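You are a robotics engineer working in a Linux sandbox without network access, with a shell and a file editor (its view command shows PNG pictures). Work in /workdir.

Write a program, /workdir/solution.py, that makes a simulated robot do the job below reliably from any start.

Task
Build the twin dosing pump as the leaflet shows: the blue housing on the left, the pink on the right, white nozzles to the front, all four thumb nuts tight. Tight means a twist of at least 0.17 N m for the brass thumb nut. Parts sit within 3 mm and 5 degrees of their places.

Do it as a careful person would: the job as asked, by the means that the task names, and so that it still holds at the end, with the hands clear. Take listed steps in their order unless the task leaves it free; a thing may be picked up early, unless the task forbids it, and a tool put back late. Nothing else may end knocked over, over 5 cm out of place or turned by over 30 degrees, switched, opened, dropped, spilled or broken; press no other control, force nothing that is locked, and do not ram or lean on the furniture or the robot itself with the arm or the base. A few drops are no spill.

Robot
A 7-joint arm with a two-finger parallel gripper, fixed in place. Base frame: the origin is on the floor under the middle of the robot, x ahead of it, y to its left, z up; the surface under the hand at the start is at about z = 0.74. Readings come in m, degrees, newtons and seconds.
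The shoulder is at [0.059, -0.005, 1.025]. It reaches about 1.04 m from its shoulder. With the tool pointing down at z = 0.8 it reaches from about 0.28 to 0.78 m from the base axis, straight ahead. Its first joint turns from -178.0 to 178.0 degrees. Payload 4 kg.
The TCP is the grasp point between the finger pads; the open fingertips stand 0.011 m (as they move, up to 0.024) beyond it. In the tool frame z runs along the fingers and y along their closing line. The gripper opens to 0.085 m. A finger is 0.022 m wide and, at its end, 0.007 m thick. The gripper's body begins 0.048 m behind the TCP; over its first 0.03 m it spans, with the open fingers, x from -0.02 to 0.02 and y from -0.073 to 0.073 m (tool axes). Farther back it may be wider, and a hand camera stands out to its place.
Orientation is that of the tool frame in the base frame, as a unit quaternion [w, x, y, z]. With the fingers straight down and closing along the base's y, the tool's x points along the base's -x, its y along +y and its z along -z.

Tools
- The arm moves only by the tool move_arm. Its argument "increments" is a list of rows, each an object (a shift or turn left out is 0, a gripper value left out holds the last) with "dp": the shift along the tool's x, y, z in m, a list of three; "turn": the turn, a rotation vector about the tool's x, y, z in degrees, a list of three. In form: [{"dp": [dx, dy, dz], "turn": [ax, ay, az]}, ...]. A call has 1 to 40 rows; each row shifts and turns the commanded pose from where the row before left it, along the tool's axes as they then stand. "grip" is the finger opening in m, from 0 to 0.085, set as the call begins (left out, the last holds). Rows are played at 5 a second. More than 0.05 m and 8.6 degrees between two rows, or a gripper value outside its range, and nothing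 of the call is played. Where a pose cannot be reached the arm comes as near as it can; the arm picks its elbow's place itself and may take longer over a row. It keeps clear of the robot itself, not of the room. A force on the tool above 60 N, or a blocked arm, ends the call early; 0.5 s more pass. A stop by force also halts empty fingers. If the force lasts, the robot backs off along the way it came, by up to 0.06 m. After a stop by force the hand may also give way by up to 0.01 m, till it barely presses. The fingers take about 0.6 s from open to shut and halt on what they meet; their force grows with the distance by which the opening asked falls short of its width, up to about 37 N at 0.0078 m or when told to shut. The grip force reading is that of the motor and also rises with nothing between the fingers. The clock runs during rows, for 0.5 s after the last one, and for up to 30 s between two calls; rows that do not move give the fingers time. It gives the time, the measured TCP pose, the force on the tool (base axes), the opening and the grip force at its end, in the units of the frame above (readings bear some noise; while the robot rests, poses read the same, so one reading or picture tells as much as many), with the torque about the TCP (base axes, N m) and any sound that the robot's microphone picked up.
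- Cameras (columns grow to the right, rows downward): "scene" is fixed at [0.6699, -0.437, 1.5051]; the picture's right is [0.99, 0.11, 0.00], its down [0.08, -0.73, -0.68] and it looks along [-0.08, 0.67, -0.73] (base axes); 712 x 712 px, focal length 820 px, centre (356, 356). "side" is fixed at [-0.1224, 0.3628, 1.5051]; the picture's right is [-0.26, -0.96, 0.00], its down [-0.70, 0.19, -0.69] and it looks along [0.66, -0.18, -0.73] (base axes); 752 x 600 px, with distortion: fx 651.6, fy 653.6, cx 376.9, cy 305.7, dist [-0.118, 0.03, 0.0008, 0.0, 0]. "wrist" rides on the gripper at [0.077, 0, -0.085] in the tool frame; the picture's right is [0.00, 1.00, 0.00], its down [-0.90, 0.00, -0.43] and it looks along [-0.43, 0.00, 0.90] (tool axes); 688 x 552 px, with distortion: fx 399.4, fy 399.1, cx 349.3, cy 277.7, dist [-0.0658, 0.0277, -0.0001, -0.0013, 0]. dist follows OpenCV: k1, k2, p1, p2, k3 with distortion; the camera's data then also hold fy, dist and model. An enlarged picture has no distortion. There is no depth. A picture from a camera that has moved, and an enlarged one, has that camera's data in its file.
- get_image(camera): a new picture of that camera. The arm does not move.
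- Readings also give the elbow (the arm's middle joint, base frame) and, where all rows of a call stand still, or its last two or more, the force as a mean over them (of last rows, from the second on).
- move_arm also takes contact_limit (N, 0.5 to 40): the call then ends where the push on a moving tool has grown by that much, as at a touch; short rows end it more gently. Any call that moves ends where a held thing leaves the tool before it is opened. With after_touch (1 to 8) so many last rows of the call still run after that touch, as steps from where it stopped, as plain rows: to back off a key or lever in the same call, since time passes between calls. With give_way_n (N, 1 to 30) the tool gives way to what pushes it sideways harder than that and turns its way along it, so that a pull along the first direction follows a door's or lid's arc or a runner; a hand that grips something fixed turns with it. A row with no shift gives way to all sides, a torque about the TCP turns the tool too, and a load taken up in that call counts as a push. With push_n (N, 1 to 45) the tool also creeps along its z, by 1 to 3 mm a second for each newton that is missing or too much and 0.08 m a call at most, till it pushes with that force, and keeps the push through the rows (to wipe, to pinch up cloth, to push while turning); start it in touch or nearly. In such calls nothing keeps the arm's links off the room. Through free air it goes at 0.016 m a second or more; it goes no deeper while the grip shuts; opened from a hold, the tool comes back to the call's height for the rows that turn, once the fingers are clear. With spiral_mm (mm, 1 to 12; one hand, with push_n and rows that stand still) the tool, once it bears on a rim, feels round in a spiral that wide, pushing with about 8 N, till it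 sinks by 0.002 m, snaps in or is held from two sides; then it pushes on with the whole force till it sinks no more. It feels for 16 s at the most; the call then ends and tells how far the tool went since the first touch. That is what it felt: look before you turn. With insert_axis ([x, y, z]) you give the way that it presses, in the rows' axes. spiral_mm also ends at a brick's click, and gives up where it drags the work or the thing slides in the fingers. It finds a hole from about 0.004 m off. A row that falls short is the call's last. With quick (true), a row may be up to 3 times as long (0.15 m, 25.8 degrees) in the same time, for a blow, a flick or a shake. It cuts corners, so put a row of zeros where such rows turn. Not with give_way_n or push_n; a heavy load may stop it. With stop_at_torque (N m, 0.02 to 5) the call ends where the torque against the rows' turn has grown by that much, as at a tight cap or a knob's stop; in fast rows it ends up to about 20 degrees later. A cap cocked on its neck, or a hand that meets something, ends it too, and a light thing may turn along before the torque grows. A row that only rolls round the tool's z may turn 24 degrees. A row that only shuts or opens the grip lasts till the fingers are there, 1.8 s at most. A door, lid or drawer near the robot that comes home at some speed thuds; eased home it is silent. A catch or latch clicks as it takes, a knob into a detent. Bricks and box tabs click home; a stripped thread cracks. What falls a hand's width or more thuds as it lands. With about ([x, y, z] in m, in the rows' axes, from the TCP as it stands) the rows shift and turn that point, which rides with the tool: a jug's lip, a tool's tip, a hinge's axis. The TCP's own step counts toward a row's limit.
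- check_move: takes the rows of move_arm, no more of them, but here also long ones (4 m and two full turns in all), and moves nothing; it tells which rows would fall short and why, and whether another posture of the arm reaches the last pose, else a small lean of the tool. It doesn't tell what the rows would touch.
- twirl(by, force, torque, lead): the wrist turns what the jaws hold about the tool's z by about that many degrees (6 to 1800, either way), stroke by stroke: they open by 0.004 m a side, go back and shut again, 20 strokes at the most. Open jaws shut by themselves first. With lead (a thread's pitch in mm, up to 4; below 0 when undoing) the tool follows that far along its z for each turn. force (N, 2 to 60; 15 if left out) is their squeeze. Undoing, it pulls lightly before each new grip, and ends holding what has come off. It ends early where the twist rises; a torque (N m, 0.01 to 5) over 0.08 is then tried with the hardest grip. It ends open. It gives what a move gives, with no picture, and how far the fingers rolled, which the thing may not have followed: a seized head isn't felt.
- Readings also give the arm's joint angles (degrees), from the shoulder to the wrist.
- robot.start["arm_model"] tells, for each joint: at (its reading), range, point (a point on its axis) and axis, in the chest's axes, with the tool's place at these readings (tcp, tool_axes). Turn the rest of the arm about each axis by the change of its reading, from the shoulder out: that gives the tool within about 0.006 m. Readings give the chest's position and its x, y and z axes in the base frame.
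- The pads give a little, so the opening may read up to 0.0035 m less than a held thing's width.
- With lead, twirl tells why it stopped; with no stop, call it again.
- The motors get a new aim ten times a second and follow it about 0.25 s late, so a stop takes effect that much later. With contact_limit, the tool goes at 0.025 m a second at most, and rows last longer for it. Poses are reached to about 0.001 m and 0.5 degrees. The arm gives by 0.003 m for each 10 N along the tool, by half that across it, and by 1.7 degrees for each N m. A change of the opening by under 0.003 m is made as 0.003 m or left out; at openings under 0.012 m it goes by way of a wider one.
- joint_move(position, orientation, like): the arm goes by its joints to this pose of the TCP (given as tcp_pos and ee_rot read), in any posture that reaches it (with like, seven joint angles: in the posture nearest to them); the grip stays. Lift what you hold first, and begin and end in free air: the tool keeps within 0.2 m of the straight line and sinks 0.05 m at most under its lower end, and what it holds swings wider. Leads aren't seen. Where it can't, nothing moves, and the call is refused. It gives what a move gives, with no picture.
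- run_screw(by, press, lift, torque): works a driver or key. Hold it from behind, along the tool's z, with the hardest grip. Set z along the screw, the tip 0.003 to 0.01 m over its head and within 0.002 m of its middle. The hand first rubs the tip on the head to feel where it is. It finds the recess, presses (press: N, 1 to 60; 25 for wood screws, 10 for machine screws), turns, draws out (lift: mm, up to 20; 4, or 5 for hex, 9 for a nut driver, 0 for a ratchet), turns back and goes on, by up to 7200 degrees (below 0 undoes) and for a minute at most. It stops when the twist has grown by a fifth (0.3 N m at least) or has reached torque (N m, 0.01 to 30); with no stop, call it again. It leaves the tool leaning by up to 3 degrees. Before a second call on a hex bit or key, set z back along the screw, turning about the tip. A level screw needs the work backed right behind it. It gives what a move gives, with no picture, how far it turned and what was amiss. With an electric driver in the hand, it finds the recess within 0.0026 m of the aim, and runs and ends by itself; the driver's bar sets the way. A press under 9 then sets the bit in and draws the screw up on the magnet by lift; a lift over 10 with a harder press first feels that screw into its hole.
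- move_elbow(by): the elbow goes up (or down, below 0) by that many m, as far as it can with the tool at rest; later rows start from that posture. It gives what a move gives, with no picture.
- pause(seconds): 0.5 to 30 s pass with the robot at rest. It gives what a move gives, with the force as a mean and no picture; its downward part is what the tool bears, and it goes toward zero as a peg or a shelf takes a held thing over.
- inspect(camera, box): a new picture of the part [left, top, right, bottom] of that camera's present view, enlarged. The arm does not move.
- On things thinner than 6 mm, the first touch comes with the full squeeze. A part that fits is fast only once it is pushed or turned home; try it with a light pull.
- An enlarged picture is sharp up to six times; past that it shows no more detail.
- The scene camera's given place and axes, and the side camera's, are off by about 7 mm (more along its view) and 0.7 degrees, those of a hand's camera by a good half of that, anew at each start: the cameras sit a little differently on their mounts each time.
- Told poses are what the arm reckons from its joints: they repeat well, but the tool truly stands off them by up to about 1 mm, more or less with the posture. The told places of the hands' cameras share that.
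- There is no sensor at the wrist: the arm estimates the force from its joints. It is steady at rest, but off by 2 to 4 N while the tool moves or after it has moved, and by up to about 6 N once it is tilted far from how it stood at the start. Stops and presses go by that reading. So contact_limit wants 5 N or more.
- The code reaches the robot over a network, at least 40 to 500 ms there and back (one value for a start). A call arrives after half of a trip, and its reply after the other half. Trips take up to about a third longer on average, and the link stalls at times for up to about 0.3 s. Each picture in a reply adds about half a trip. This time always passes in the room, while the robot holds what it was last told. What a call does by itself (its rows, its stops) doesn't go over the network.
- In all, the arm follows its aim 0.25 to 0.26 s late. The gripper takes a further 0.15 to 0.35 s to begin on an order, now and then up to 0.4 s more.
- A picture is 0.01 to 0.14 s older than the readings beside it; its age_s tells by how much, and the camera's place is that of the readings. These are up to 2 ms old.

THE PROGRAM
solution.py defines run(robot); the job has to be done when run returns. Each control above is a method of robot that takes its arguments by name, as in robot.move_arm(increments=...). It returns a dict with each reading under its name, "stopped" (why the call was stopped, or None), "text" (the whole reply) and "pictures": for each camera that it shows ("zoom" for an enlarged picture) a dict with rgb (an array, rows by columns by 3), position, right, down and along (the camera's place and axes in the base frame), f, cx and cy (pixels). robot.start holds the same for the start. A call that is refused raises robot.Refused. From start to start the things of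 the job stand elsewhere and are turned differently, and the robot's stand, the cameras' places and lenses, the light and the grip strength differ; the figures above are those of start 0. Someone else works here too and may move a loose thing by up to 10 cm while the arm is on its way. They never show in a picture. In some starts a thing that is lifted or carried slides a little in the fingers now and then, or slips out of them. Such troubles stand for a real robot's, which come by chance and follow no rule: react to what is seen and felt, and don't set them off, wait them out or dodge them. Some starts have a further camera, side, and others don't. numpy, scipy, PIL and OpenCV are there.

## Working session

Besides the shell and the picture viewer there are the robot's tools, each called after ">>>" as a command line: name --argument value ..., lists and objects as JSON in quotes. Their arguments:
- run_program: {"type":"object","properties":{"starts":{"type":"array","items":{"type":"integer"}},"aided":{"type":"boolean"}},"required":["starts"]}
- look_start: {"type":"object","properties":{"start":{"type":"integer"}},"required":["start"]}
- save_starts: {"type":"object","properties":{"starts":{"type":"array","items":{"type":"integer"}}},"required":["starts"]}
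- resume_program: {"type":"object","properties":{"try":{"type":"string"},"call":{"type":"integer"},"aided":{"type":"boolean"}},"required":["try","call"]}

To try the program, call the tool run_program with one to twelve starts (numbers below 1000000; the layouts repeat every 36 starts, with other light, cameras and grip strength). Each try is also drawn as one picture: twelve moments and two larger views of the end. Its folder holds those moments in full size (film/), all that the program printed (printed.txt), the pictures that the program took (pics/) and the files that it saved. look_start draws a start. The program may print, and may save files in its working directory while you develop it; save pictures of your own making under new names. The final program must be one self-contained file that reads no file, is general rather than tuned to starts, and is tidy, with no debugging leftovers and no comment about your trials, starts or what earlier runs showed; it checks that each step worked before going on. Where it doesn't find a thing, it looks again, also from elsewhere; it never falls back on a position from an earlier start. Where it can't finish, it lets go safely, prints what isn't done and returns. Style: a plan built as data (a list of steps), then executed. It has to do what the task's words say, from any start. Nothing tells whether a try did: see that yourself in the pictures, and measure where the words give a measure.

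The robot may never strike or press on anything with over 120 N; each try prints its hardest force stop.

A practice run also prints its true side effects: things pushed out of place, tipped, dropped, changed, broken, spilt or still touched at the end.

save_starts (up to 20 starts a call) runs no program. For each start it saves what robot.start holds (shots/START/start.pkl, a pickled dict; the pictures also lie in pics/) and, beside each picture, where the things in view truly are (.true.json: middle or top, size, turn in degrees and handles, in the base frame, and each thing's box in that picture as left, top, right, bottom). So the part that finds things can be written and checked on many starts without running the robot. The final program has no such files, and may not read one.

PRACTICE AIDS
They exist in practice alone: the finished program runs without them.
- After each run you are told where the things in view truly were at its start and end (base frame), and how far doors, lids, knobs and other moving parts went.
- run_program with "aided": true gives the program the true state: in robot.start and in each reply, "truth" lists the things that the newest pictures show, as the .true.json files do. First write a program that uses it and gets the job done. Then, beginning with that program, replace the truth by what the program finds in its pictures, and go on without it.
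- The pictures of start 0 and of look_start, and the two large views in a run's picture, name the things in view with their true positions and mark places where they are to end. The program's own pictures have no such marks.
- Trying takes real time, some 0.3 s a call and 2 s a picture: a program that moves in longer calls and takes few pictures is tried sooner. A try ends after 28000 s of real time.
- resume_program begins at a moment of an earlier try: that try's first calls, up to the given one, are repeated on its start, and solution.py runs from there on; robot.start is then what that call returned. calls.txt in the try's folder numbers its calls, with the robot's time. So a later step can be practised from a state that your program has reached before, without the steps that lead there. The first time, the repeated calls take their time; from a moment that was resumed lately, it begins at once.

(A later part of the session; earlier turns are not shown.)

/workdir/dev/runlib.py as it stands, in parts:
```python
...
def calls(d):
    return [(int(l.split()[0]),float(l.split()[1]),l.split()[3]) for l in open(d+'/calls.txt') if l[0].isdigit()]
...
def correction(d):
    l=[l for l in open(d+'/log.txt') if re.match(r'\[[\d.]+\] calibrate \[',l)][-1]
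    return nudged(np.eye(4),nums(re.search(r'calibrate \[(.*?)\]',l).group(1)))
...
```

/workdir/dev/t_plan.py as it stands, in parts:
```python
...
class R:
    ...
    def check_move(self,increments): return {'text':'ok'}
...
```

```bash
cd /workdir/runs && grep -h RUNFAIL 02[4-7]_start*/log.txt | cut -c1-330 | head -40; cat /workdir/dev/runlib.py /workdir/dev/lib.py
```

```text
[596.2] RUNFAIL [ -1.44   1.17 -17.3    0.09   0.03  -0.14] [-15.8, 48.8, 28.5, 83.7, -40.3, 74.7, -35.0] -72.80101890994484 [21.01 68.65] stopped in row 3: the held thing left the tool; the commanded pose is now the measured one
[1052.9] RUNFAIL [146.86 123.69 126.28 -13.58  93.84 -57.23] [-28.6, 67.8, -0.4, 23.8, 0.4, 117.7, -0.2] 93.61441762995184 [48.83 84.34] chest axes: [[1.0, 0.0, 0.0], [0.0, 1.0, 0.0], [0.0, 0.0, 1.0]]
[3013.3] RUNFAIL [ 1.01 -0.75 14.93 -0.14  0.12  0.12] [-32.2, 35.4, -20.2, 91.8, 14.2, 55.3, -14.2] -2.339557562556223 [ 0.08 51.64] stopped in row 5: the held thing left the tool; the commanded pose is now the measured one
[3816.5] RUNFAIL [ 0.35 -0.1   0.86  0.04 -0.13  0.01] [-45.9, 71.4, -10.9, 28.4, 5.9, 76.5, 47.1] 47.07973855177306 [ 4.72 76.65] stopped in row 5: the held thing left the tool; the commanded pose is now the measured one
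[718.3] RUNFAIL [-104.77  318.64    7.54    0.36    0.02  -48.53] [41.8, 35.5, 5.5, 82.3, -3.6, 62.1, 15.4] 98.57169113860061 [ 0.11 59.88] stopped in row 6: the held thing left the tool; the commanded pose is now the measured one
[1424.2] RUNFAIL [0.02 0.54 0.52 0.12 0.01 0.1 ] [45.9, 53.6, -12.1, 68.8, 11.2, 58.7, -6.9] 0.12732661707050852 [ 0.02 58.17] stopped in row 5: the held thing left the tool; the commanded pose is now the measured one
[700.6] RUNFAIL [ 34.59 280.94  -6.86   0.5    0.08 -57.78] [-36.1, 33.3, -53.7, 107.5, 32.3, 55.9, -37.9] 89.21953680639211 [ 0.16 53.91] stopped in row 4: the held thing left the tool; the commanded pose is now the measured one
[1327.7] RUNFAIL [110.27 299.27   7.7    0.07  -0.02 -47.29] [-1.3, 31.6, -4.8, 90.0, 2.9, 58.6, 2.7] 91.1122156759941 [ 0.08 55.69] stopped in row 6: the held thing left the tool; the commanded pose is now the measured one
[1413.3] RUNFAIL [  -5.64 -151.2     5.09    0.73    0.32 -145.06] [-5.0, 30.6, 17.2, 93.2, -10.3, 57.8, 3.3] 120.49353599981919 [ 0.05 54.19] stopped in row 5: the held thing left the tool; the commanded pose is now the measured one
[805.4] RUNFAIL [ 0.08  0.36 -0.36 -0.07 -0.02  0.08] [50.3, 56.3, 8.3, 61.6, -7.7, 62.6, 3.0] -1.502934035926586 [ 0.05 62.35] stopped in row 5: the held thing left the tool; the commanded pose is now the measured one
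[722.6] RUNFAIL [ 0.12 -0.37  0.06 -0.05 -0.05 -0.02] [-45.6, 47.9, 15.5, 71.5, -13.0, 62.2, -38.2] -47.36158219250163 [ 0.   61.26] stopped in row 5: the held thing left the tool; the commanded pose is now the measured one
[773.0] RUNFAIL [ 0.62 -2.3  10.37  0.09 -1.43  0.08] [-50.6, 64.8, 8.1, 43.3, -9.0, 71.7, 6.9] 2.410758210188021 [ 0.   71.29] chest axes: [[1.0, 0.0, 0.0004], [0.0, 1.0, -0.0003], [-0.0004, 0.0003, 1.0]]
[1180.7] RUNFAIL [ 23.89  91.92  30.55   0.16  -0.14 -29.96] [-50.9, 39.7, -62.9, 84.2, 35.5, 77.8, 23.7] 94.85736741838053 [ 0.23 64.69] stopped in row 14: the held thing left the tool; the commanded pose is now the measured one
[1745.5] RUNFAIL [ 0.3  -0.52  0.14 -0.02 -0.06  0.11] [-33.1, 49.6, 14.8, 77.7, -13.8, 54.4, 7.0] -3.2065439217205096 [ 0.02 53.45] stopped in row 5: the held thing left the tool; the commanded pose is now the measured one
[1020.9] RUNFAIL [ 8.54 -6.09 -1.25  0.54  0.96  1.19] [-139.1, 58.7, -27.3, 41.4, 14.5, 85.8, -76.6] -72.10119866183373 [ 9.27 85.89] chest axes: [[1.0, 0.0, -0.0003], [0.0, 1.0, 0.0002], [0.0003, -0.0002, 1.0]]
[1030.7] RUNFAIL [-2.03 -8.75  8.24 -0.6  -0.91 -1.07] [-74.7, 29.5, -73.0, 107.0, 36.7, 59.5, -35.7] 0.0 [ 0.   49.72] chest axes: [[1.0, 0.0, 0.0], [0.0, 1.0, 0.0], [0.0, 0.0, 1.0]]
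[2272.4] RUNFAIL [10.74 -8.54  5.57  0.47  3.87  0.37] [-144.4, 62.6, -52.5, 42.0, 38.5, 88.3, -87.4] -72.12561668988315 [ 9.26 87.15] chest axes: [[1.0, 0.0, -0.0006], [0.0, 1.0, 0.0], [0.0006, 0.0, 1.0]]
[2282.1] RUNFAIL [-11.85   2.91  40.05  -0.26  -3.68  -0.37] [-84.3, 25.9, -90.3, 111.3, 33.9, 61.1, -35.6] 0.0 [ 0.  49.4] chest axes: [[1.0, 0.0, 0.0], [0.0, 1.0, 0.0], [0.0, 0.0, 1.0]]
[3103.3] RUNFAIL [ 14.63 -11.28   7.52   0.31   5.41   0.92] [-129.3, 54.0, 1.5, 44.8, -6.4, 81.4, -68.7] -72.13548249904147 [ 9.26 87.69] chest axes: [[1.0, 0.0, -0.0009], [0.0, 1.0, 0.0], [0.0009, 0.0, 1.0]]
[3113.0] RUNFAIL [-14.49  -1.04  59.11  -0.3   -5.09  -1.19] [-86.5, 8.0, -73.8, 110.2, 9.1, 54.8, -8.8] 0.0 [ 0.  49.4] chest axes: [[1.0, 0.0, 0.0], [0.0, 1.0, 0.0], [0.0, 0.0, 1.0]]
[6890.5] RUNFAIL [ 13.85 -10.21   7.9    0.21   5.2    0.73] [-114.3, 60.0, 50.7, 43.0, -47.2, 91.4, -53.3] -72.16548623365264 [ 9.25 89.46] chest axes: [[1.0, 0.0, -0.0009], [0.0, 1.0, 0.0], [0.0009, 0.0, 1.0]]
[6900.2] RUNFAIL [-16.49  -0.03  60.08  -0.21  -4.88  -0.87] [-21.3, 10.3, 12.3, 101.7, -6.2, 56.3, 6.4] 0.0 [ 0.   51.83] chest axes: [[1.0, 0.0, 0.0], [0.0, 1.0, 0.0], [0.0, 0.0, 1.0]]
[7537.5] RUNFAIL [ 28.51 -19.46  -6.53   1.15   3.3    3.13] [-116.8, 62.5, 46.4, 37.5, -45.4, 93.5, -55.2] -72.19376298969837 [ 9.26 88.65] chest axes: [[1.0, 0.0, -0.001], [0.0, 1.0, 0.0005], [0.001, -0.0005, 1.0]]
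[7547.1] RUNFAIL [-15.8  -21.19  42.76  -1.23  -3.    -3.23] [-23.8, 13.3, 10.7, 100.8, -3.9, 55.0, 4.0] 0.0 [ 0.   51.83] chest axes: [[1.0, 0.0, 0.0], [0.0, 1.0, 0.0], [0.0, 0.0, 1.0]]
[8110.3] RUNFAIL [ 14.01 -10.56   7.29   0.06   4.99   0.67] [-111.2, 64.0, 66.9, 43.2, -61.1, 96.8, -49.6] -72.16434259224184 [ 9.25 89.39] chest axes: [[1.0, 0.0, -0.0009], [0.0, 1.0, 0.0], [0.0009, 0.0, 1.0]]
[8120.1] RUNFAIL [-16.58   1.71  58.28  -0.24  -4.86  -0.4 ] [22.6, 18.1, 70.6, 103.4, -25.9, 61.1, 27.0] 0.0 [ 0.   51.83] chest axes: [[1.0, 0.0, 0.0], [0.0, 1.0, 0.0], [0.0, 0.0, 1.0]]
from lib import *
import re,glob
def pic(d,n,corr):
    k=[c[0] for c in calls(d) if c[2] in('inspect','get_image')].index(n)
    f=sorted(glob.glob(f'{d}/pics/*.json'),key=lambda f:int(os.path.basename(f).split('_')[0])); f=[x for x in f if '/000_' not in x][k]
    p=json.load(open(f)); p['rgb']=cv2.imread(f[:-4]+'png')[:,:,::-1]
    v=View(p,corr); v.tool=v.told@inverse(MOUNT); return v
def calls(d):
    return [(int(l.split()[0]),float(l.split()[1]),l.split()[3]) for l in open(d+'/calls.txt') if l[0].isdigit()]
def nums(s): return np.array(s.split(),float)
def correction(d):
    l=[l for l in open(d+'/log.txt') if re.match(r'\[[\d.]+\] calibrate \[',l)][-1]
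    return nudged(np.eye(4),nums(re.search(r'calibrate \[(.*?)\]',l).group(1)))
def fitline(l):
    m=re.match(r'\[([\d.]+)\]\s+fit(\d+) (\w+) (.*?) \[(.*?)\] ([\d.]+)/(\d+) \[(.*?)\] (\S+)',l)
    if m: return dict(t=float(m[1]),n=int(m[2]),who=m[3],name=m[4],d=nums(m[5]),share=float(m[6]),pose=frame(nums(m[8])*MM,yaw=float(m[9])))
"""dev: load the parts as one namespace"""
import sys,pickle,json,time
sys.path.insert(0,'/workdir/dev')
import os
from itertools import combinations
_src=''.join(open('/workdir/dev/'+f).read() for f in ('p1_vision.py','p2_parts.py','p3_hand.py','p4_eyes.py','p4b_strays.py','p5_bench.py','p6_job.py') if os.path.exists('/workdir/dev/'+f))
open('/tmp/_all.py','w').write(_src)
exec(compile(_src,'/tmp/_all.py','exec'))
from mont import mont
np.set_printoptions(precision=2,suppress=True,linewidth=170)
def draw(view,items,img=None):
    im=view.rgb[:,:,::-1].copy() if img is None else img
    for it in items:
        shape,pose=it[:2]; col=it[2] if len(it)>2 else (0,255,0)
        _,_,px,_,_=view.outline(shape,pose)
        for p in px: cv2.circle(im,(int(round(p[0]*16)),int(round(p[1]*16))),14,col,-1,cv2.LINE_AA,4)
    return im
def boxes(view,shape,pose,im,col=(0,255,255)):
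    for bp,half in shape.boxes:
        c=np.array(list(product((-1,1),repeat=3)))*half
        P=place(pose@bp,c)
        for i,j in combinations(range(8),2):
            if bin(i^j).count('1')==1:
                L=P[i]+np.linspace(0,1,8)[:,None]*(P[j]-P[i])
                if (((L-view.pose[:3,3])@view.pose[:3,2])<0.02).any(): continue
                cv2.polylines(im,[np.clip(view.project(L)*16,-1e6,1e6).astype(np.int32)],False,col,1,cv2.LINE_AA,4)
    return im
def truth_pose(t):
    P=frame([t['centre'][0],t['centre'][1],t['foot_top_z'][0]],yaw=t['yaw'])
    if 'housing' in t['name']: P=P@frame([0,.0045,0])
    return P
```

```bash
cd /workdir/runs && grep -l "^\[773.0\] RUNFAIL" */log.txt; grep -l "^\[1020.9\] RUNFAIL" */log.txt; grep -l "^\[1052.9\] RUNFAIL" */log.txt; f=$(grep -l "^\[773.0\] RUNFAIL" */log.txt); grep -B14 -A6 "^\[773.0\] RUNFAIL" $f | cut -c1-220; d=$(dirname $f); awk '$2>755 && $2<780' $d/calls.txt | cut -c1-220; echo; awk '$2>1000 && $2<1035' 027_start9/calls.txt | cut -c1-200; grep -B12 "^\[1020.9\] RUNFAIL" 027_start9/log.txt | cut -c1-200
```

```text
027_start27/log.txt
027_start9/log.txt
025_start5/log.txt
[749.8]   fit183 locate_held blue housing [-0.27 -0.3   0.13  0.41 -0.27 -0.1 ] 0.69/145 [ 320.7 -327.4  874.8] 31.2
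[749.8]   fit184 locate_held blue housing [-0.02 -0.04  0.02  0.05 -0.01  0.01] 0.68/145 [ 320.7 -327.4  874.8] 31.2
[749.8]   fit185 follow_drive drive [ 0.02  0.11 -0.08 -0.    0.   -0.04] 0.70/87 [ 385.  -233.3  739.8] 31.1
[752.2]   fit186 locate_held blue housing [-0.12  0.01  0.14 -0.02 -0.08  0.04] 0.73/145 [ 337.  -262.   831.8] 31.1
[759.0] feel left 1.8 [0.0, -0.2, 2.5]  cpu 0.0
[759.0] landed blue housing Landing(yaw=np.int64(0), drop=0, cost=1.1964017069594115) 0.11 [0.0, -0.2, 2.5]
[761.1] set_grip 31.4 -> 31.3 0.0 N [1.4, 2.2, 0.5] cpu 0.0
[763.6]   fit187 follow_part shape [ 0.1  -0.14 -0.06 -0.1   0.01 -0.12] 0.66/208 [ 337.2 -262.4  792.8] 31.0
[763.6] seat blue housing [ 0.1  -0.14 -0.06  0.    0.   -0.12]
[763.6] do blue housing DONE joints [-62.7, 21.8, -24.0, 110.3, 10.4, 49.9, 109.5] [ 1.05 49.13] cpu 2.1
[763.6] hold thumb nut twist 3 tilt 0 rel [ 0.    0.   28.25] w 24.6 cost 0.1 cpu 0.1
[768.6]   fit188 look_at thumb nut [4.44 0.23 0.79 0.17 0.14 0.01] 1.00/104 [ 475.9 -540.   744.7] 10.0
[768.6] hold thumb nut twist 2 tilt 0 rel [ 0.    0.   28.25] w 24.6 cost 0.1 cpu 0.2
[771.9]   fit189 look_at thumb nut [0.09 0.12 0.61 0.1  0.09 0.02] 0.98/104 [ 476.  -539.9  744.5] 10.0
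[773.0] RUNFAIL [ 0.62 -2.3  10.37  0.09 -1.43  0.08] [-50.6, 64.8, 8.1, 43.3, -9.0, 71.7, 6.9] 2.410758210188021 [ 0.   71.29] chest axes: [[1.0, 0.0, 0.0004], [0.0, 1.0, -0.0003], [-0.0004, 0.0003, 1.0]]
[773.0] TROUBLE in do the arm fell short of its aim
[773.0] RETRY Trouble the arm fell short of its aim
[776.3] hold thumb nut twist -28 tilt 0 rel [ 0.    0.   28.25] w 24.6 cost 0.3 cpu 0.2
[778.5]   fit190 look_at thumb nut [-0.09 -0.3   0.74  0.19  0.05  0.02] 1.00/104 [ 475.9 -540.2  744.7] 10.0
[778.5] hold thumb nut twist -28 tilt 0 rel [ 0.    0.   28.25] w 24.6 cost 0.3 cpu 0.1
[781.8]   fit191 look_at thumb nut [ 0.09  0.    0.54  0.11  0.04 -0.06] 0.95/104 [ 476.  -540.2  744.5] 10.0
615 759.0 s move_arm
616 760.3 s move_arm
617 761.1 s move_arm
618 762.6 s move_arm
619 763.6 s move_arm
620 763.6 s inspect
621 763.9 s check_move
622 768.6 s move_arm
623 768.7 s get_image
624 769.4 s inspect
625 769.7 s check_move
626 771.9 s move_arm
627 772.0 s inspect
628 773.0 s move_arm
629 773.7 s move_arm
630 776.3 s move_arm
631 776.5 s check_move
632 778.5 s move_arm
633 778.5 s get_image
634 779.2 s inspect
635 779.5 s check_move

457 1000.9 s inspect
458 1002.0 s inspect
459 1007.1 s move_arm
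460 1007.5 s inspect
461 1012.9 s move_arm
462 1013.2 s inspect
463 1020.9 s move_arm
464 1021.9 s move_arm
465 1023.5 s move_arm
466 1030.7 s move_arm
467 1031.7 s move_arm
468 1033.2 s move_arm
469 1034.9 s move_arm
[987.5]   lead 0.84 [-231.87 -444.52  739.97] 0.71/109/109 73
[1012.9]   ex 41
[1012.9] examine rotor 0.45/207/231 [-185.61 -488.74  932.33] 73 False
[1012.9] examine rotor 0.30/343/361 [-192.89 -485.63  935.53] 107 False
[1012.9] examine rotor 0.27/346/361 [-193.34 -486.79  934.06] 107 False
[1012.9] examine rotor 0.20/292/292 [-264.82 -450.83  739.58] 123 False
[1012.9] examine rotor 0.20/507/509 [-211.5  -468.2   788.59] 71 False
[1012.9] examine rotor 0.16/478/477 [-218.21 -462.14  791.35] 109 False
[1012.9] examine rotor 0.07/327/329 [-209.04 -478.21  774.86] 139 True
[1012.9] examine rotor 0.13/420/441 [-249.04 -442.66  777.71] 72 False
[1012.9] examine rotor 0.08/388/389 [-248.15 -433.57  765.93] 93 True
[1012.9] examine rotor 0.12/487/486 [-244.73 -450.18  795.95] 108 False
[1020.9] RUNFAIL [ 8.54 -6.09 -1.25  0.54  0.96  1.19] [-139.1, 58.7, -27.3, 41.4, 14.5, 85.8, -76.6] -72.10119866183373 [ 9.27 85.89] chest axes: [[1.0, 0.0, -0.0003], [0.0, 1.0, 0.0002], [0.0003, -0
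```

```bash
cd /workdir && cat > solution.py <<'EOF'
def run(robot):
    print(robot.start["text"][:1500])
    print('CHECK', robot.check_move(increments=[{}])["text"][:800])
    for i in range(2):
        r = robot.move_arm(increments=[{}])
        print(r["tcp_pos"], r["ee_rot"], r["joint angles"], r["force"], r["stopped"], r["text"][:200])
EOF
```

```text
(no output)
```

>>> resume_program --try "027_start9" --call 463

```text
start 9: the program ran to its end; ended at 1023 s after 3 calls; force stops 0; side effects: none; picture: runs/028_start9/film.png
truly, at the start (base frame, m): pump drive middle [0.439, -0.273, 0.796], turned -115.0 degrees; rotor middle [0.423, -0.068, 0.759], turned -89.0 degrees; roller middle [0.389, 0.1, 0.752], turned 106.0 degrees; roller middle [0.431, 0.113, 0.752], turned -30.0 degrees; roller middle [0.579, 0.102, 0.752], turned -56.0 degrees; roller middle [0.329, 0.061, 0.748], turned -128.0 degrees; roller cage middle [0.508, -0.067, 0.751], turned -89.0 degrees; blue pump housing middle [0.591, -0.041, 0.775], turned -89.0 degrees; rotor middle [0.415, -0.47, 0.759], turned -90.0 degrees; roller middle [0.298, -0.593, 0.748], turned -42.0 degrees; roller middle [0.34, -0.612, 0.748], turned -3.0 degrees; roller middle [0.516, -0.631, 0.752], turned -45.0 degrees; roller middle [0.422, -0.626, 0.752], turned -118.0 degrees; roller cage middle [0.5, -0.47, 0.751], turned -90.0 degrees; pink pump housing middle [0.583, -0.495, 0.775], turned -90.0 degrees; brass thumb nut middle [0.531, 0.053, 0.75], turned -89.0 degrees
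truly, at the end (base frame, m): pump drive middle [0.439, -0.273, 0.796], turned -115.0 degrees; rotor middle [0.391, 0.065, 0.764], turned 111.0 degrees; roller middle [0.383, 0.108, 0.752], turned 100.0 degrees; roller middle [0.431, 0.113, 0.752], turned -30.0 degrees; roller middle [0.579, 0.102, 0.752], turned -56.0 degrees; roller middle [0.329, 0.061, 0.748], turned -128.0 degrees; roller cage middle [0.508, -0.067, 0.751], turned -89.0 degrees; blue pump housing middle [0.591, -0.041, 0.775], turned -89.0 degrees; rotor middle [0.415, -0.47, 0.759], turned -90.0 degrees; roller middle [0.298, -0.593, 0.748], turned -42.0 degrees; roller middle [0.34, -0.612, 0.748], turned -3.0 degrees; roller middle [0.516, -0.631, 0.752], turned -45.0 degrees; roller middle [0.422, -0.626, 0.752], turned -118.0 degrees; roller cage middle [0.5, -0.47, 0.751], turned -90.0 degrees; pink pump housing middle [0.583, -0.495, 0.775], turned -90.0 degrees; brass thumb nut middle [0.531, 0.053, 0.75], turned -89.0 degrees
t: 1020.9
tcp_pos: [-0.3251, -0.5148, 0.9073]
ee_rot: [0.077, 0.162, 0.984, -0.011]
force: [8.7, -5.4, -1.7]
mean force: [8.57, -5.31, -1.39]
wrist_torque: [0.51, 0.54, 0.37]
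grip_width: 0.0852
finger_force: 0.0
joint angles: [-139.1, 58.7, -27.3, 41.4, 14.5, 85.8, -76.6]
elbow: [-0.214, -0.2299, 1.246]
joints allow a turn about the tool's z of: [110.0, -270.0]
chest position: [0.0002, -0.0001, 1.0248]
chest axes: [[1.0, 0.0, -0.0003], [0.0, 1.0, 0.0002], [0.0003, -0.0002, 1.0]]
CHECK every row is in reach
[-0.3251, -0.5148, 0.9072] [0.077, 0.163, 0.984, -0.011] [-139.1, 58.7, -27.3, 41.4, 14.5, 85.8, -76.7] [8.7, -5.2, -1.8] None t: 1022.2
tcp_pos: [-0.3251, -0.5148, 0.9072]
ee_rot: [0.077, 0.163, 0.984, -0.011]
force: [8.7, -5.2, -1.8]
mean force: [8.75, -5.27, -1.77]
wrist_torque: [0.46, 0.59, 0.36]
grip_width: 0.0852
finger
[-0.3251, -0.5148, 0.9073] [0.078, 0.162, 0.984, -0.01] [-139.1, 58.7, -27.3, 41.4, 14.5, 85.8, -76.6] [9.0, -5.3, -1.7] None t: 1023.3
tcp_pos: [-0.3251, -0.5148, 0.9073]
ee_rot: [0.078, 0.162, 0.984, -0.01]
force: [9.0, -5.3, -1.7]
mean force: [8.73, -5.26, -1.74]
wrist_torque: [0.49, 0.6, 0.34]
grip_width: 0.0852
finger_f
```

>>> resume_program --try "027_start27" --call 628

```text
start 27: the program ran to its end; ended at 775 s after 3 calls; force stops 0; side effects: pump pink housing is still touched; picture: runs/029_start27/film.png
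truly, at the start (base frame, m): pump drive middle [0.384, -0.234, 0.796], turned 31.0 degrees; rotor middle [0.365, -0.02, 0.759], turned -90.0 degrees; roller middle [0.301, 0.075, 0.748], turned 13.0 degrees; roller middle [0.416, 0.168, 0.752], turned 20.0 degrees; roller middle [0.543, 0.17, 0.752], turned 177.0 degrees; roller middle [0.279, 0.202, 0.748], turned -102.0 degrees; roller cage middle [0.45, -0.02, 0.751], turned -90.0 degrees; blue pump housing middle [0.533, 0.005, 0.775], turned -90.0 degrees; rotor middle [0.365, -0.42, 0.759], turned -90.0 degrees; roller middle [0.26, -0.544, 0.748], turned 176.0 degrees; roller middle [0.33, -0.578, 0.752], turned -21.0 degrees; roller middle [0.407, -0.585, 0.752], turned -11.0 degrees; roller middle [0.249, -0.491, 0.748], turned 63.0 degrees; roller cage middle [0.45, -0.42, 0.751], turned -90.0 degrees; pink pump housing middle [0.533, -0.445, 0.775], turned -90.0 degrees; brass thumb nut middle [0.462, 0.075, 0.75], turned -56.0 degrees
truly, at the end (base frame, m): pump drive middle [0.384, -0.234, 0.796], turned 31.0 degrees; rotor middle [0.365, -0.02, 0.759], turned -90.0 degrees; roller middle [0.326, -0.248, 0.813], turned 42.0 degrees; roller middle [0.416, 0.168, 0.752], turned 20.0 degrees; roller middle [0.543, 0.17, 0.752], turned 177.0 degrees; roller middle [0.279, 0.202, 0.748], turned -102.0 degrees; roller cage middle [0.45, -0.02, 0.751], turned -90.0 degrees; blue pump housing middle [0.339, -0.267, 0.824], turned 31.0 degrees; rotor middle [0.336, -0.263, 0.812], turned 32.0 degrees; roller middle [0.252, -0.639, 0.748], turned 175.0 degrees; roller middle [0.32, -0.273, 0.813], turned 125.0 degrees; roller middle [0.345, -0.278, 0.813], turned 28.0 degrees; roller middle [0.351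, -0.254, 0.813], turned 155.0 degrees; roller cage middle [0.335, -0.263, 0.828], turned 32.0 degrees; pink pump housing middle [0.53, -0.492, 0.779], turned -65.0 degrees; brass thumb nut middle [0.462, 0.075, 0.75], turned -56.0 degrees
t: 773.0
tcp_pos: [0.4755, -0.5426, 0.7978]
ee_rot: [-0.006, 0.907, -0.422, 0.011]
force: [-2.9, 1.1, 17.5]
wrist_torque: [0.27, -0.41, 0.15]
grip_width: 0.0332
finger_force: 0.7
joint angles: [-50.6, 64.8, 8.1, 43.3, -9.0, 71.7, 6.9]
elbow: [0.2982, -0.2979, 1.203]
joints allow a turn about the tool's z of: [190.0, -190.0]
chest position: [-0.0003, 0.0004, 1.0249]
chest axes: [[1.0, 0.0, 0.0004], [0.0, 1.0, -0.0003], [-0.0004, 0.0003, 1.0]]
CHECK every row is in reach
[0.476, -0.5428, 0.7977] [-0.007, 0.907, -0.422, 0.011] [-50.7, 64.9, 8.0, 43.1, -9.1, 71.8, 7.0] [-2.3, 1.4, 17.6] None t: 773.8
tcp_pos: [0.476, -0.5428, 0.7977]
ee_rot: [-0.007, 0.907, -0.422, 0.011]
force: [-2.3, 1.4, 17.6]
mean force: [-2.45, 1.36, 17.36]
wrist_torque: [0.27, -0.4, 0.1]
grip_width: 0.0332
finger_fo
[0.4762, -0.5425, 0.7978] [-0.007, 0.907, -0.422, 0.011] [-50.7, 64.9, 8.0, 43.1, -9.1, 71.8, 7.0] [-2.3, 1.6, 17.4] None t: 774.5
tcp_pos: [0.4762, -0.5425, 0.7978]
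ee_rot: [-0.007, 0.907, -0.422, 0.011]
force: [-2.3, 1.6, 17.4]
mean force: [-2.17, 1.4, 17.39]
wrist_torque: [0.22, -0.42, 0.11]
grip_width: 0.0332
finger_
```

```bash
cd /workdir/dev && cat mont.py; ls ../runs/028_start9/film ../runs/029_start27/film | head -40; python3 - <<'EOF'
from runlib import *
d='/workdir/runs/027_start27'; corr=correction(d)
G=[c for c in calls(d) if c[2]=='get_image']
print([(c[0],c[1]) for c in G if c[1]<790])
EOF
grep -n "pink" ../runs/027_start27/log.txt | head
```

```text
import cv2,numpy as np,sys
def mont(files,cols,w,h=None,labels=None):
    ims=[]
    for i,f in enumerate(files):
        im=cv2.imread(f) if isinstance(f,str) else f
        hh=h or int(w*0.8)
        s=min(w/im.shape[1],hh/im.shape[0])
        r=cv2.resize(im,None,fx=s,fy=s,interpolation=cv2.INTER_AREA if s<1 else cv2.INTER_CUBIC)
        c=np.zeros((hh,w,3),np.uint8); c[:r.shape[0],:r.shape[1]]=r[:hh,:w]
        if labels: cv2.putText(c,str(labels[i]),(4,18),0,0.6,(0,0,255),2)
        ims.append(c)
    while len(ims)%cols: ims.append(np.zeros_like(ims[0]))
    return np.vstack([np.hstack(ims[i:i+cols]) for i in range(0,len(ims),cols)])
../runs/028_start9/film:
00_0s.png
01_35s.png
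02_83s.png
03_107s.png
04_156s.png
05_225s.png
06_326s.png
07_465s.png
08_648s.png
09_758s.png
10_886s.png
11_1023s.png

../runs/029_start27/film:
00_0s.png
01_24s.png
02_67s.png
03_92s.png
04_143s.png
05_180s.png
06_254s.png
07_321s.png
08_446s.png
09_555s.png
10_725s.png
11_775s.png
[(1, 0.1), (3, 6.1), (5, 8.8), (7, 11.4), (9, 16.3), (11, 19.0), (14, 22.0), (18, 24.3), (22, 28.4), (26, 32.5), (30, 40.1), (34, 44.2), (38, 46.5), (40, 54.6), (52, 59.3), (57, 63.2), (63, 67.3), (80, 72.6), (91, 76.4), (99, 80.5), (106, 84.5), (113, 88.4), (118, 92.1), (123, 99.7), (140, 128.2), (147, 132.7), (162, 148.8), (175, 163.4), (192, 189.0), (229, 254.4), (233, 257.9), (246, 271.5), (259, 288.1), (272, 302.4), (291, 328.8), (299, 336.5), (314, 353.4), (329, 372.2), (343, 392.4), (364, 414.8), (382, 434.7), (395, 455.5), (408, 475.6), (423, 490.1), (441, 515.1), (463, 565.0), (471, 573.9), (485, 585.4), (504, 605.2), (518, 619.2), (535, 642.5), (568, 708.4), (575, 712.8), (589, 728.7), (596, 733.2), (610, 750.1), (623, 768.7), (633, 778.5)]
39:[59.2]   fit25 confirm pink housing [ 0.03  0.03  0.81  0.04 -0.23 -0.64] 0.83/220 [ 538.9 -445.1  743.2] 90.0
41:[59.2]    confirm pink housing True
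143:[92.1] survey trays 2 leaflet 1632 {'blue housing': 1, 'pink housing': 1, 'roller cage': 2, 'rotor': 2, 'roller': 8, 'thumb nut': 4} cpu 11.9
```

View /workdir/runs/029_start27/film.png

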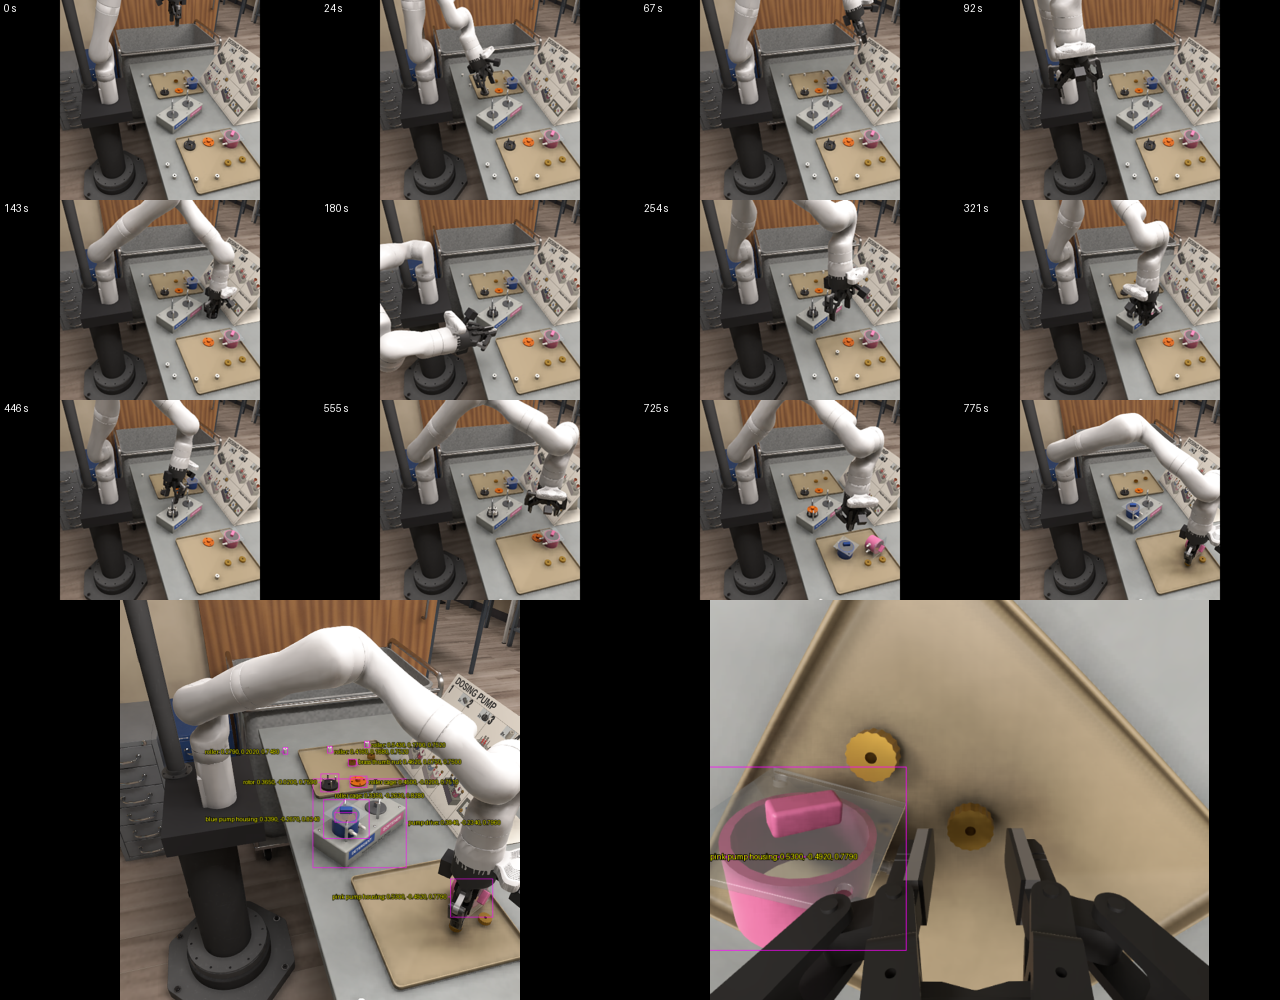

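View /workdir/runs/028_start9/film.png

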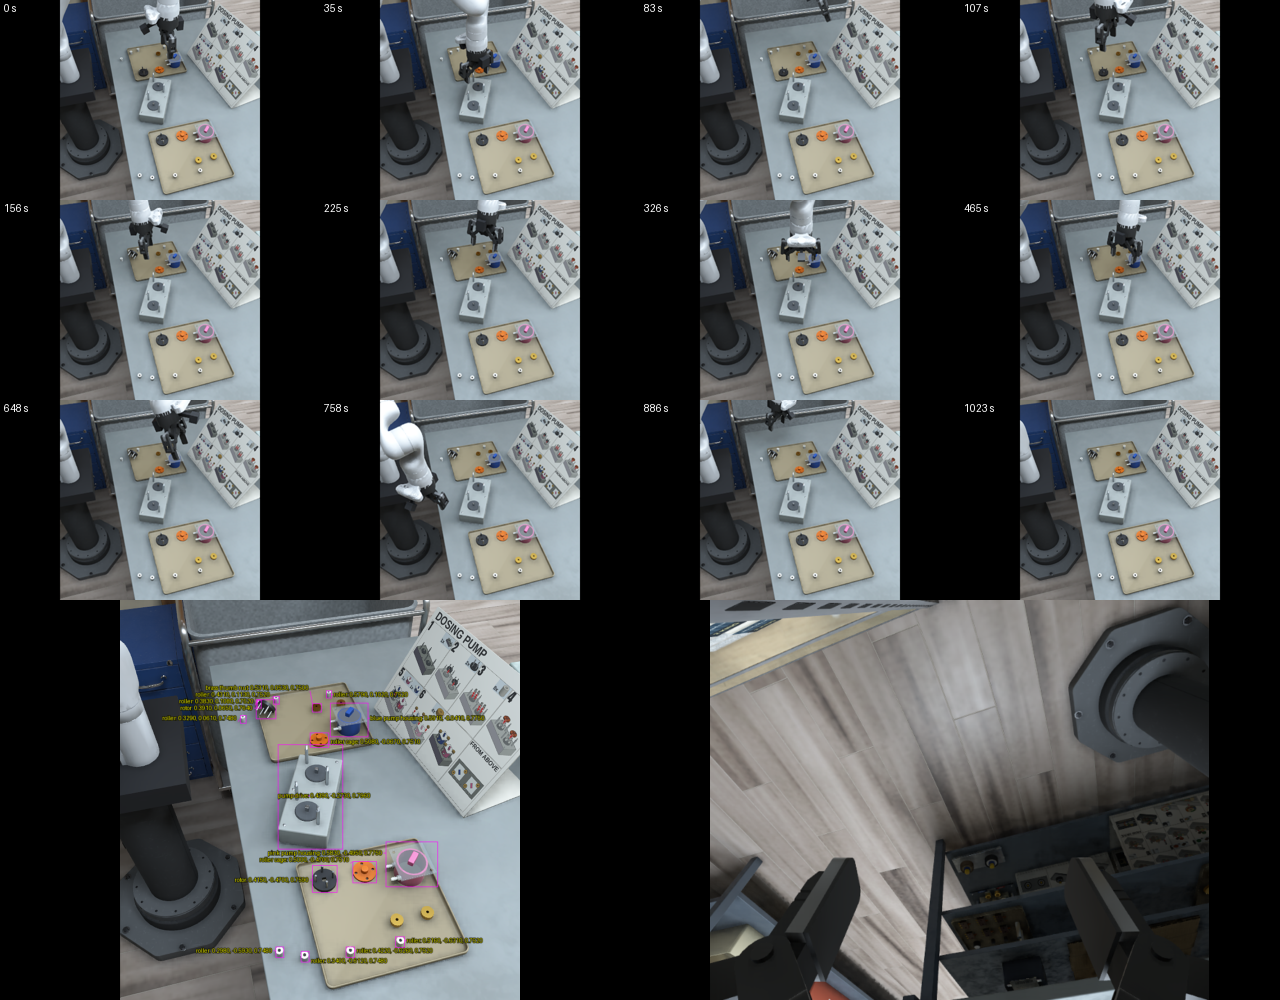

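```bash
cd /workdir && ls shots | wc -l; python3 - <<'EOF'
import glob,json,numpy as np
rows=[]
for d in sorted(glob.glob('shots/*'),key=lambda s:int(s.split('/')[1])):
    T=[]
    for f in glob.glob(d+'/**/*.true.json',recursive=True):
        j=json.load(open(f)); T+= j if isinstance(j,list) else j.get('things',[])
    dr=[t for t in T if 'drive' in t['name']]
    if not dr: continue
    c=np.array(dr[0]['centre'][:2]); P=np.array([t['centre'][:2] for t in T])
    b=np.degrees(np.arctan2(P[:,1],P[:,0]-0.06))
    rows.append((int(d.split('/')[1]),np.degrees(np.arctan2(c[1],c[0]-.06)),P[:,0].min(),P[:,0].max(),b.min(),b.max(),np.linalg.norm(P-c,axis=1).max()))
R=np.array(rows); np.set_printoptions(precision=2,suppress=True); print(len(R),R.min(0),R.max(0))
EOF
cp -r dev dev_bak27 2>/dev/null; mkdir -p dev/bak27 && cp dev/p*.py dev/bak27/ && rm -rf dev_bak27; df -h /workdir | tail -1
```

```text
36
36 [  0.   -43.53   0.14   0.53 -72.5    9.24   0.36] [35.   37.21  0.41  0.92  3.14 81.87  0.45]
/dev/vda        252G  9.8G   72G  13% /
```

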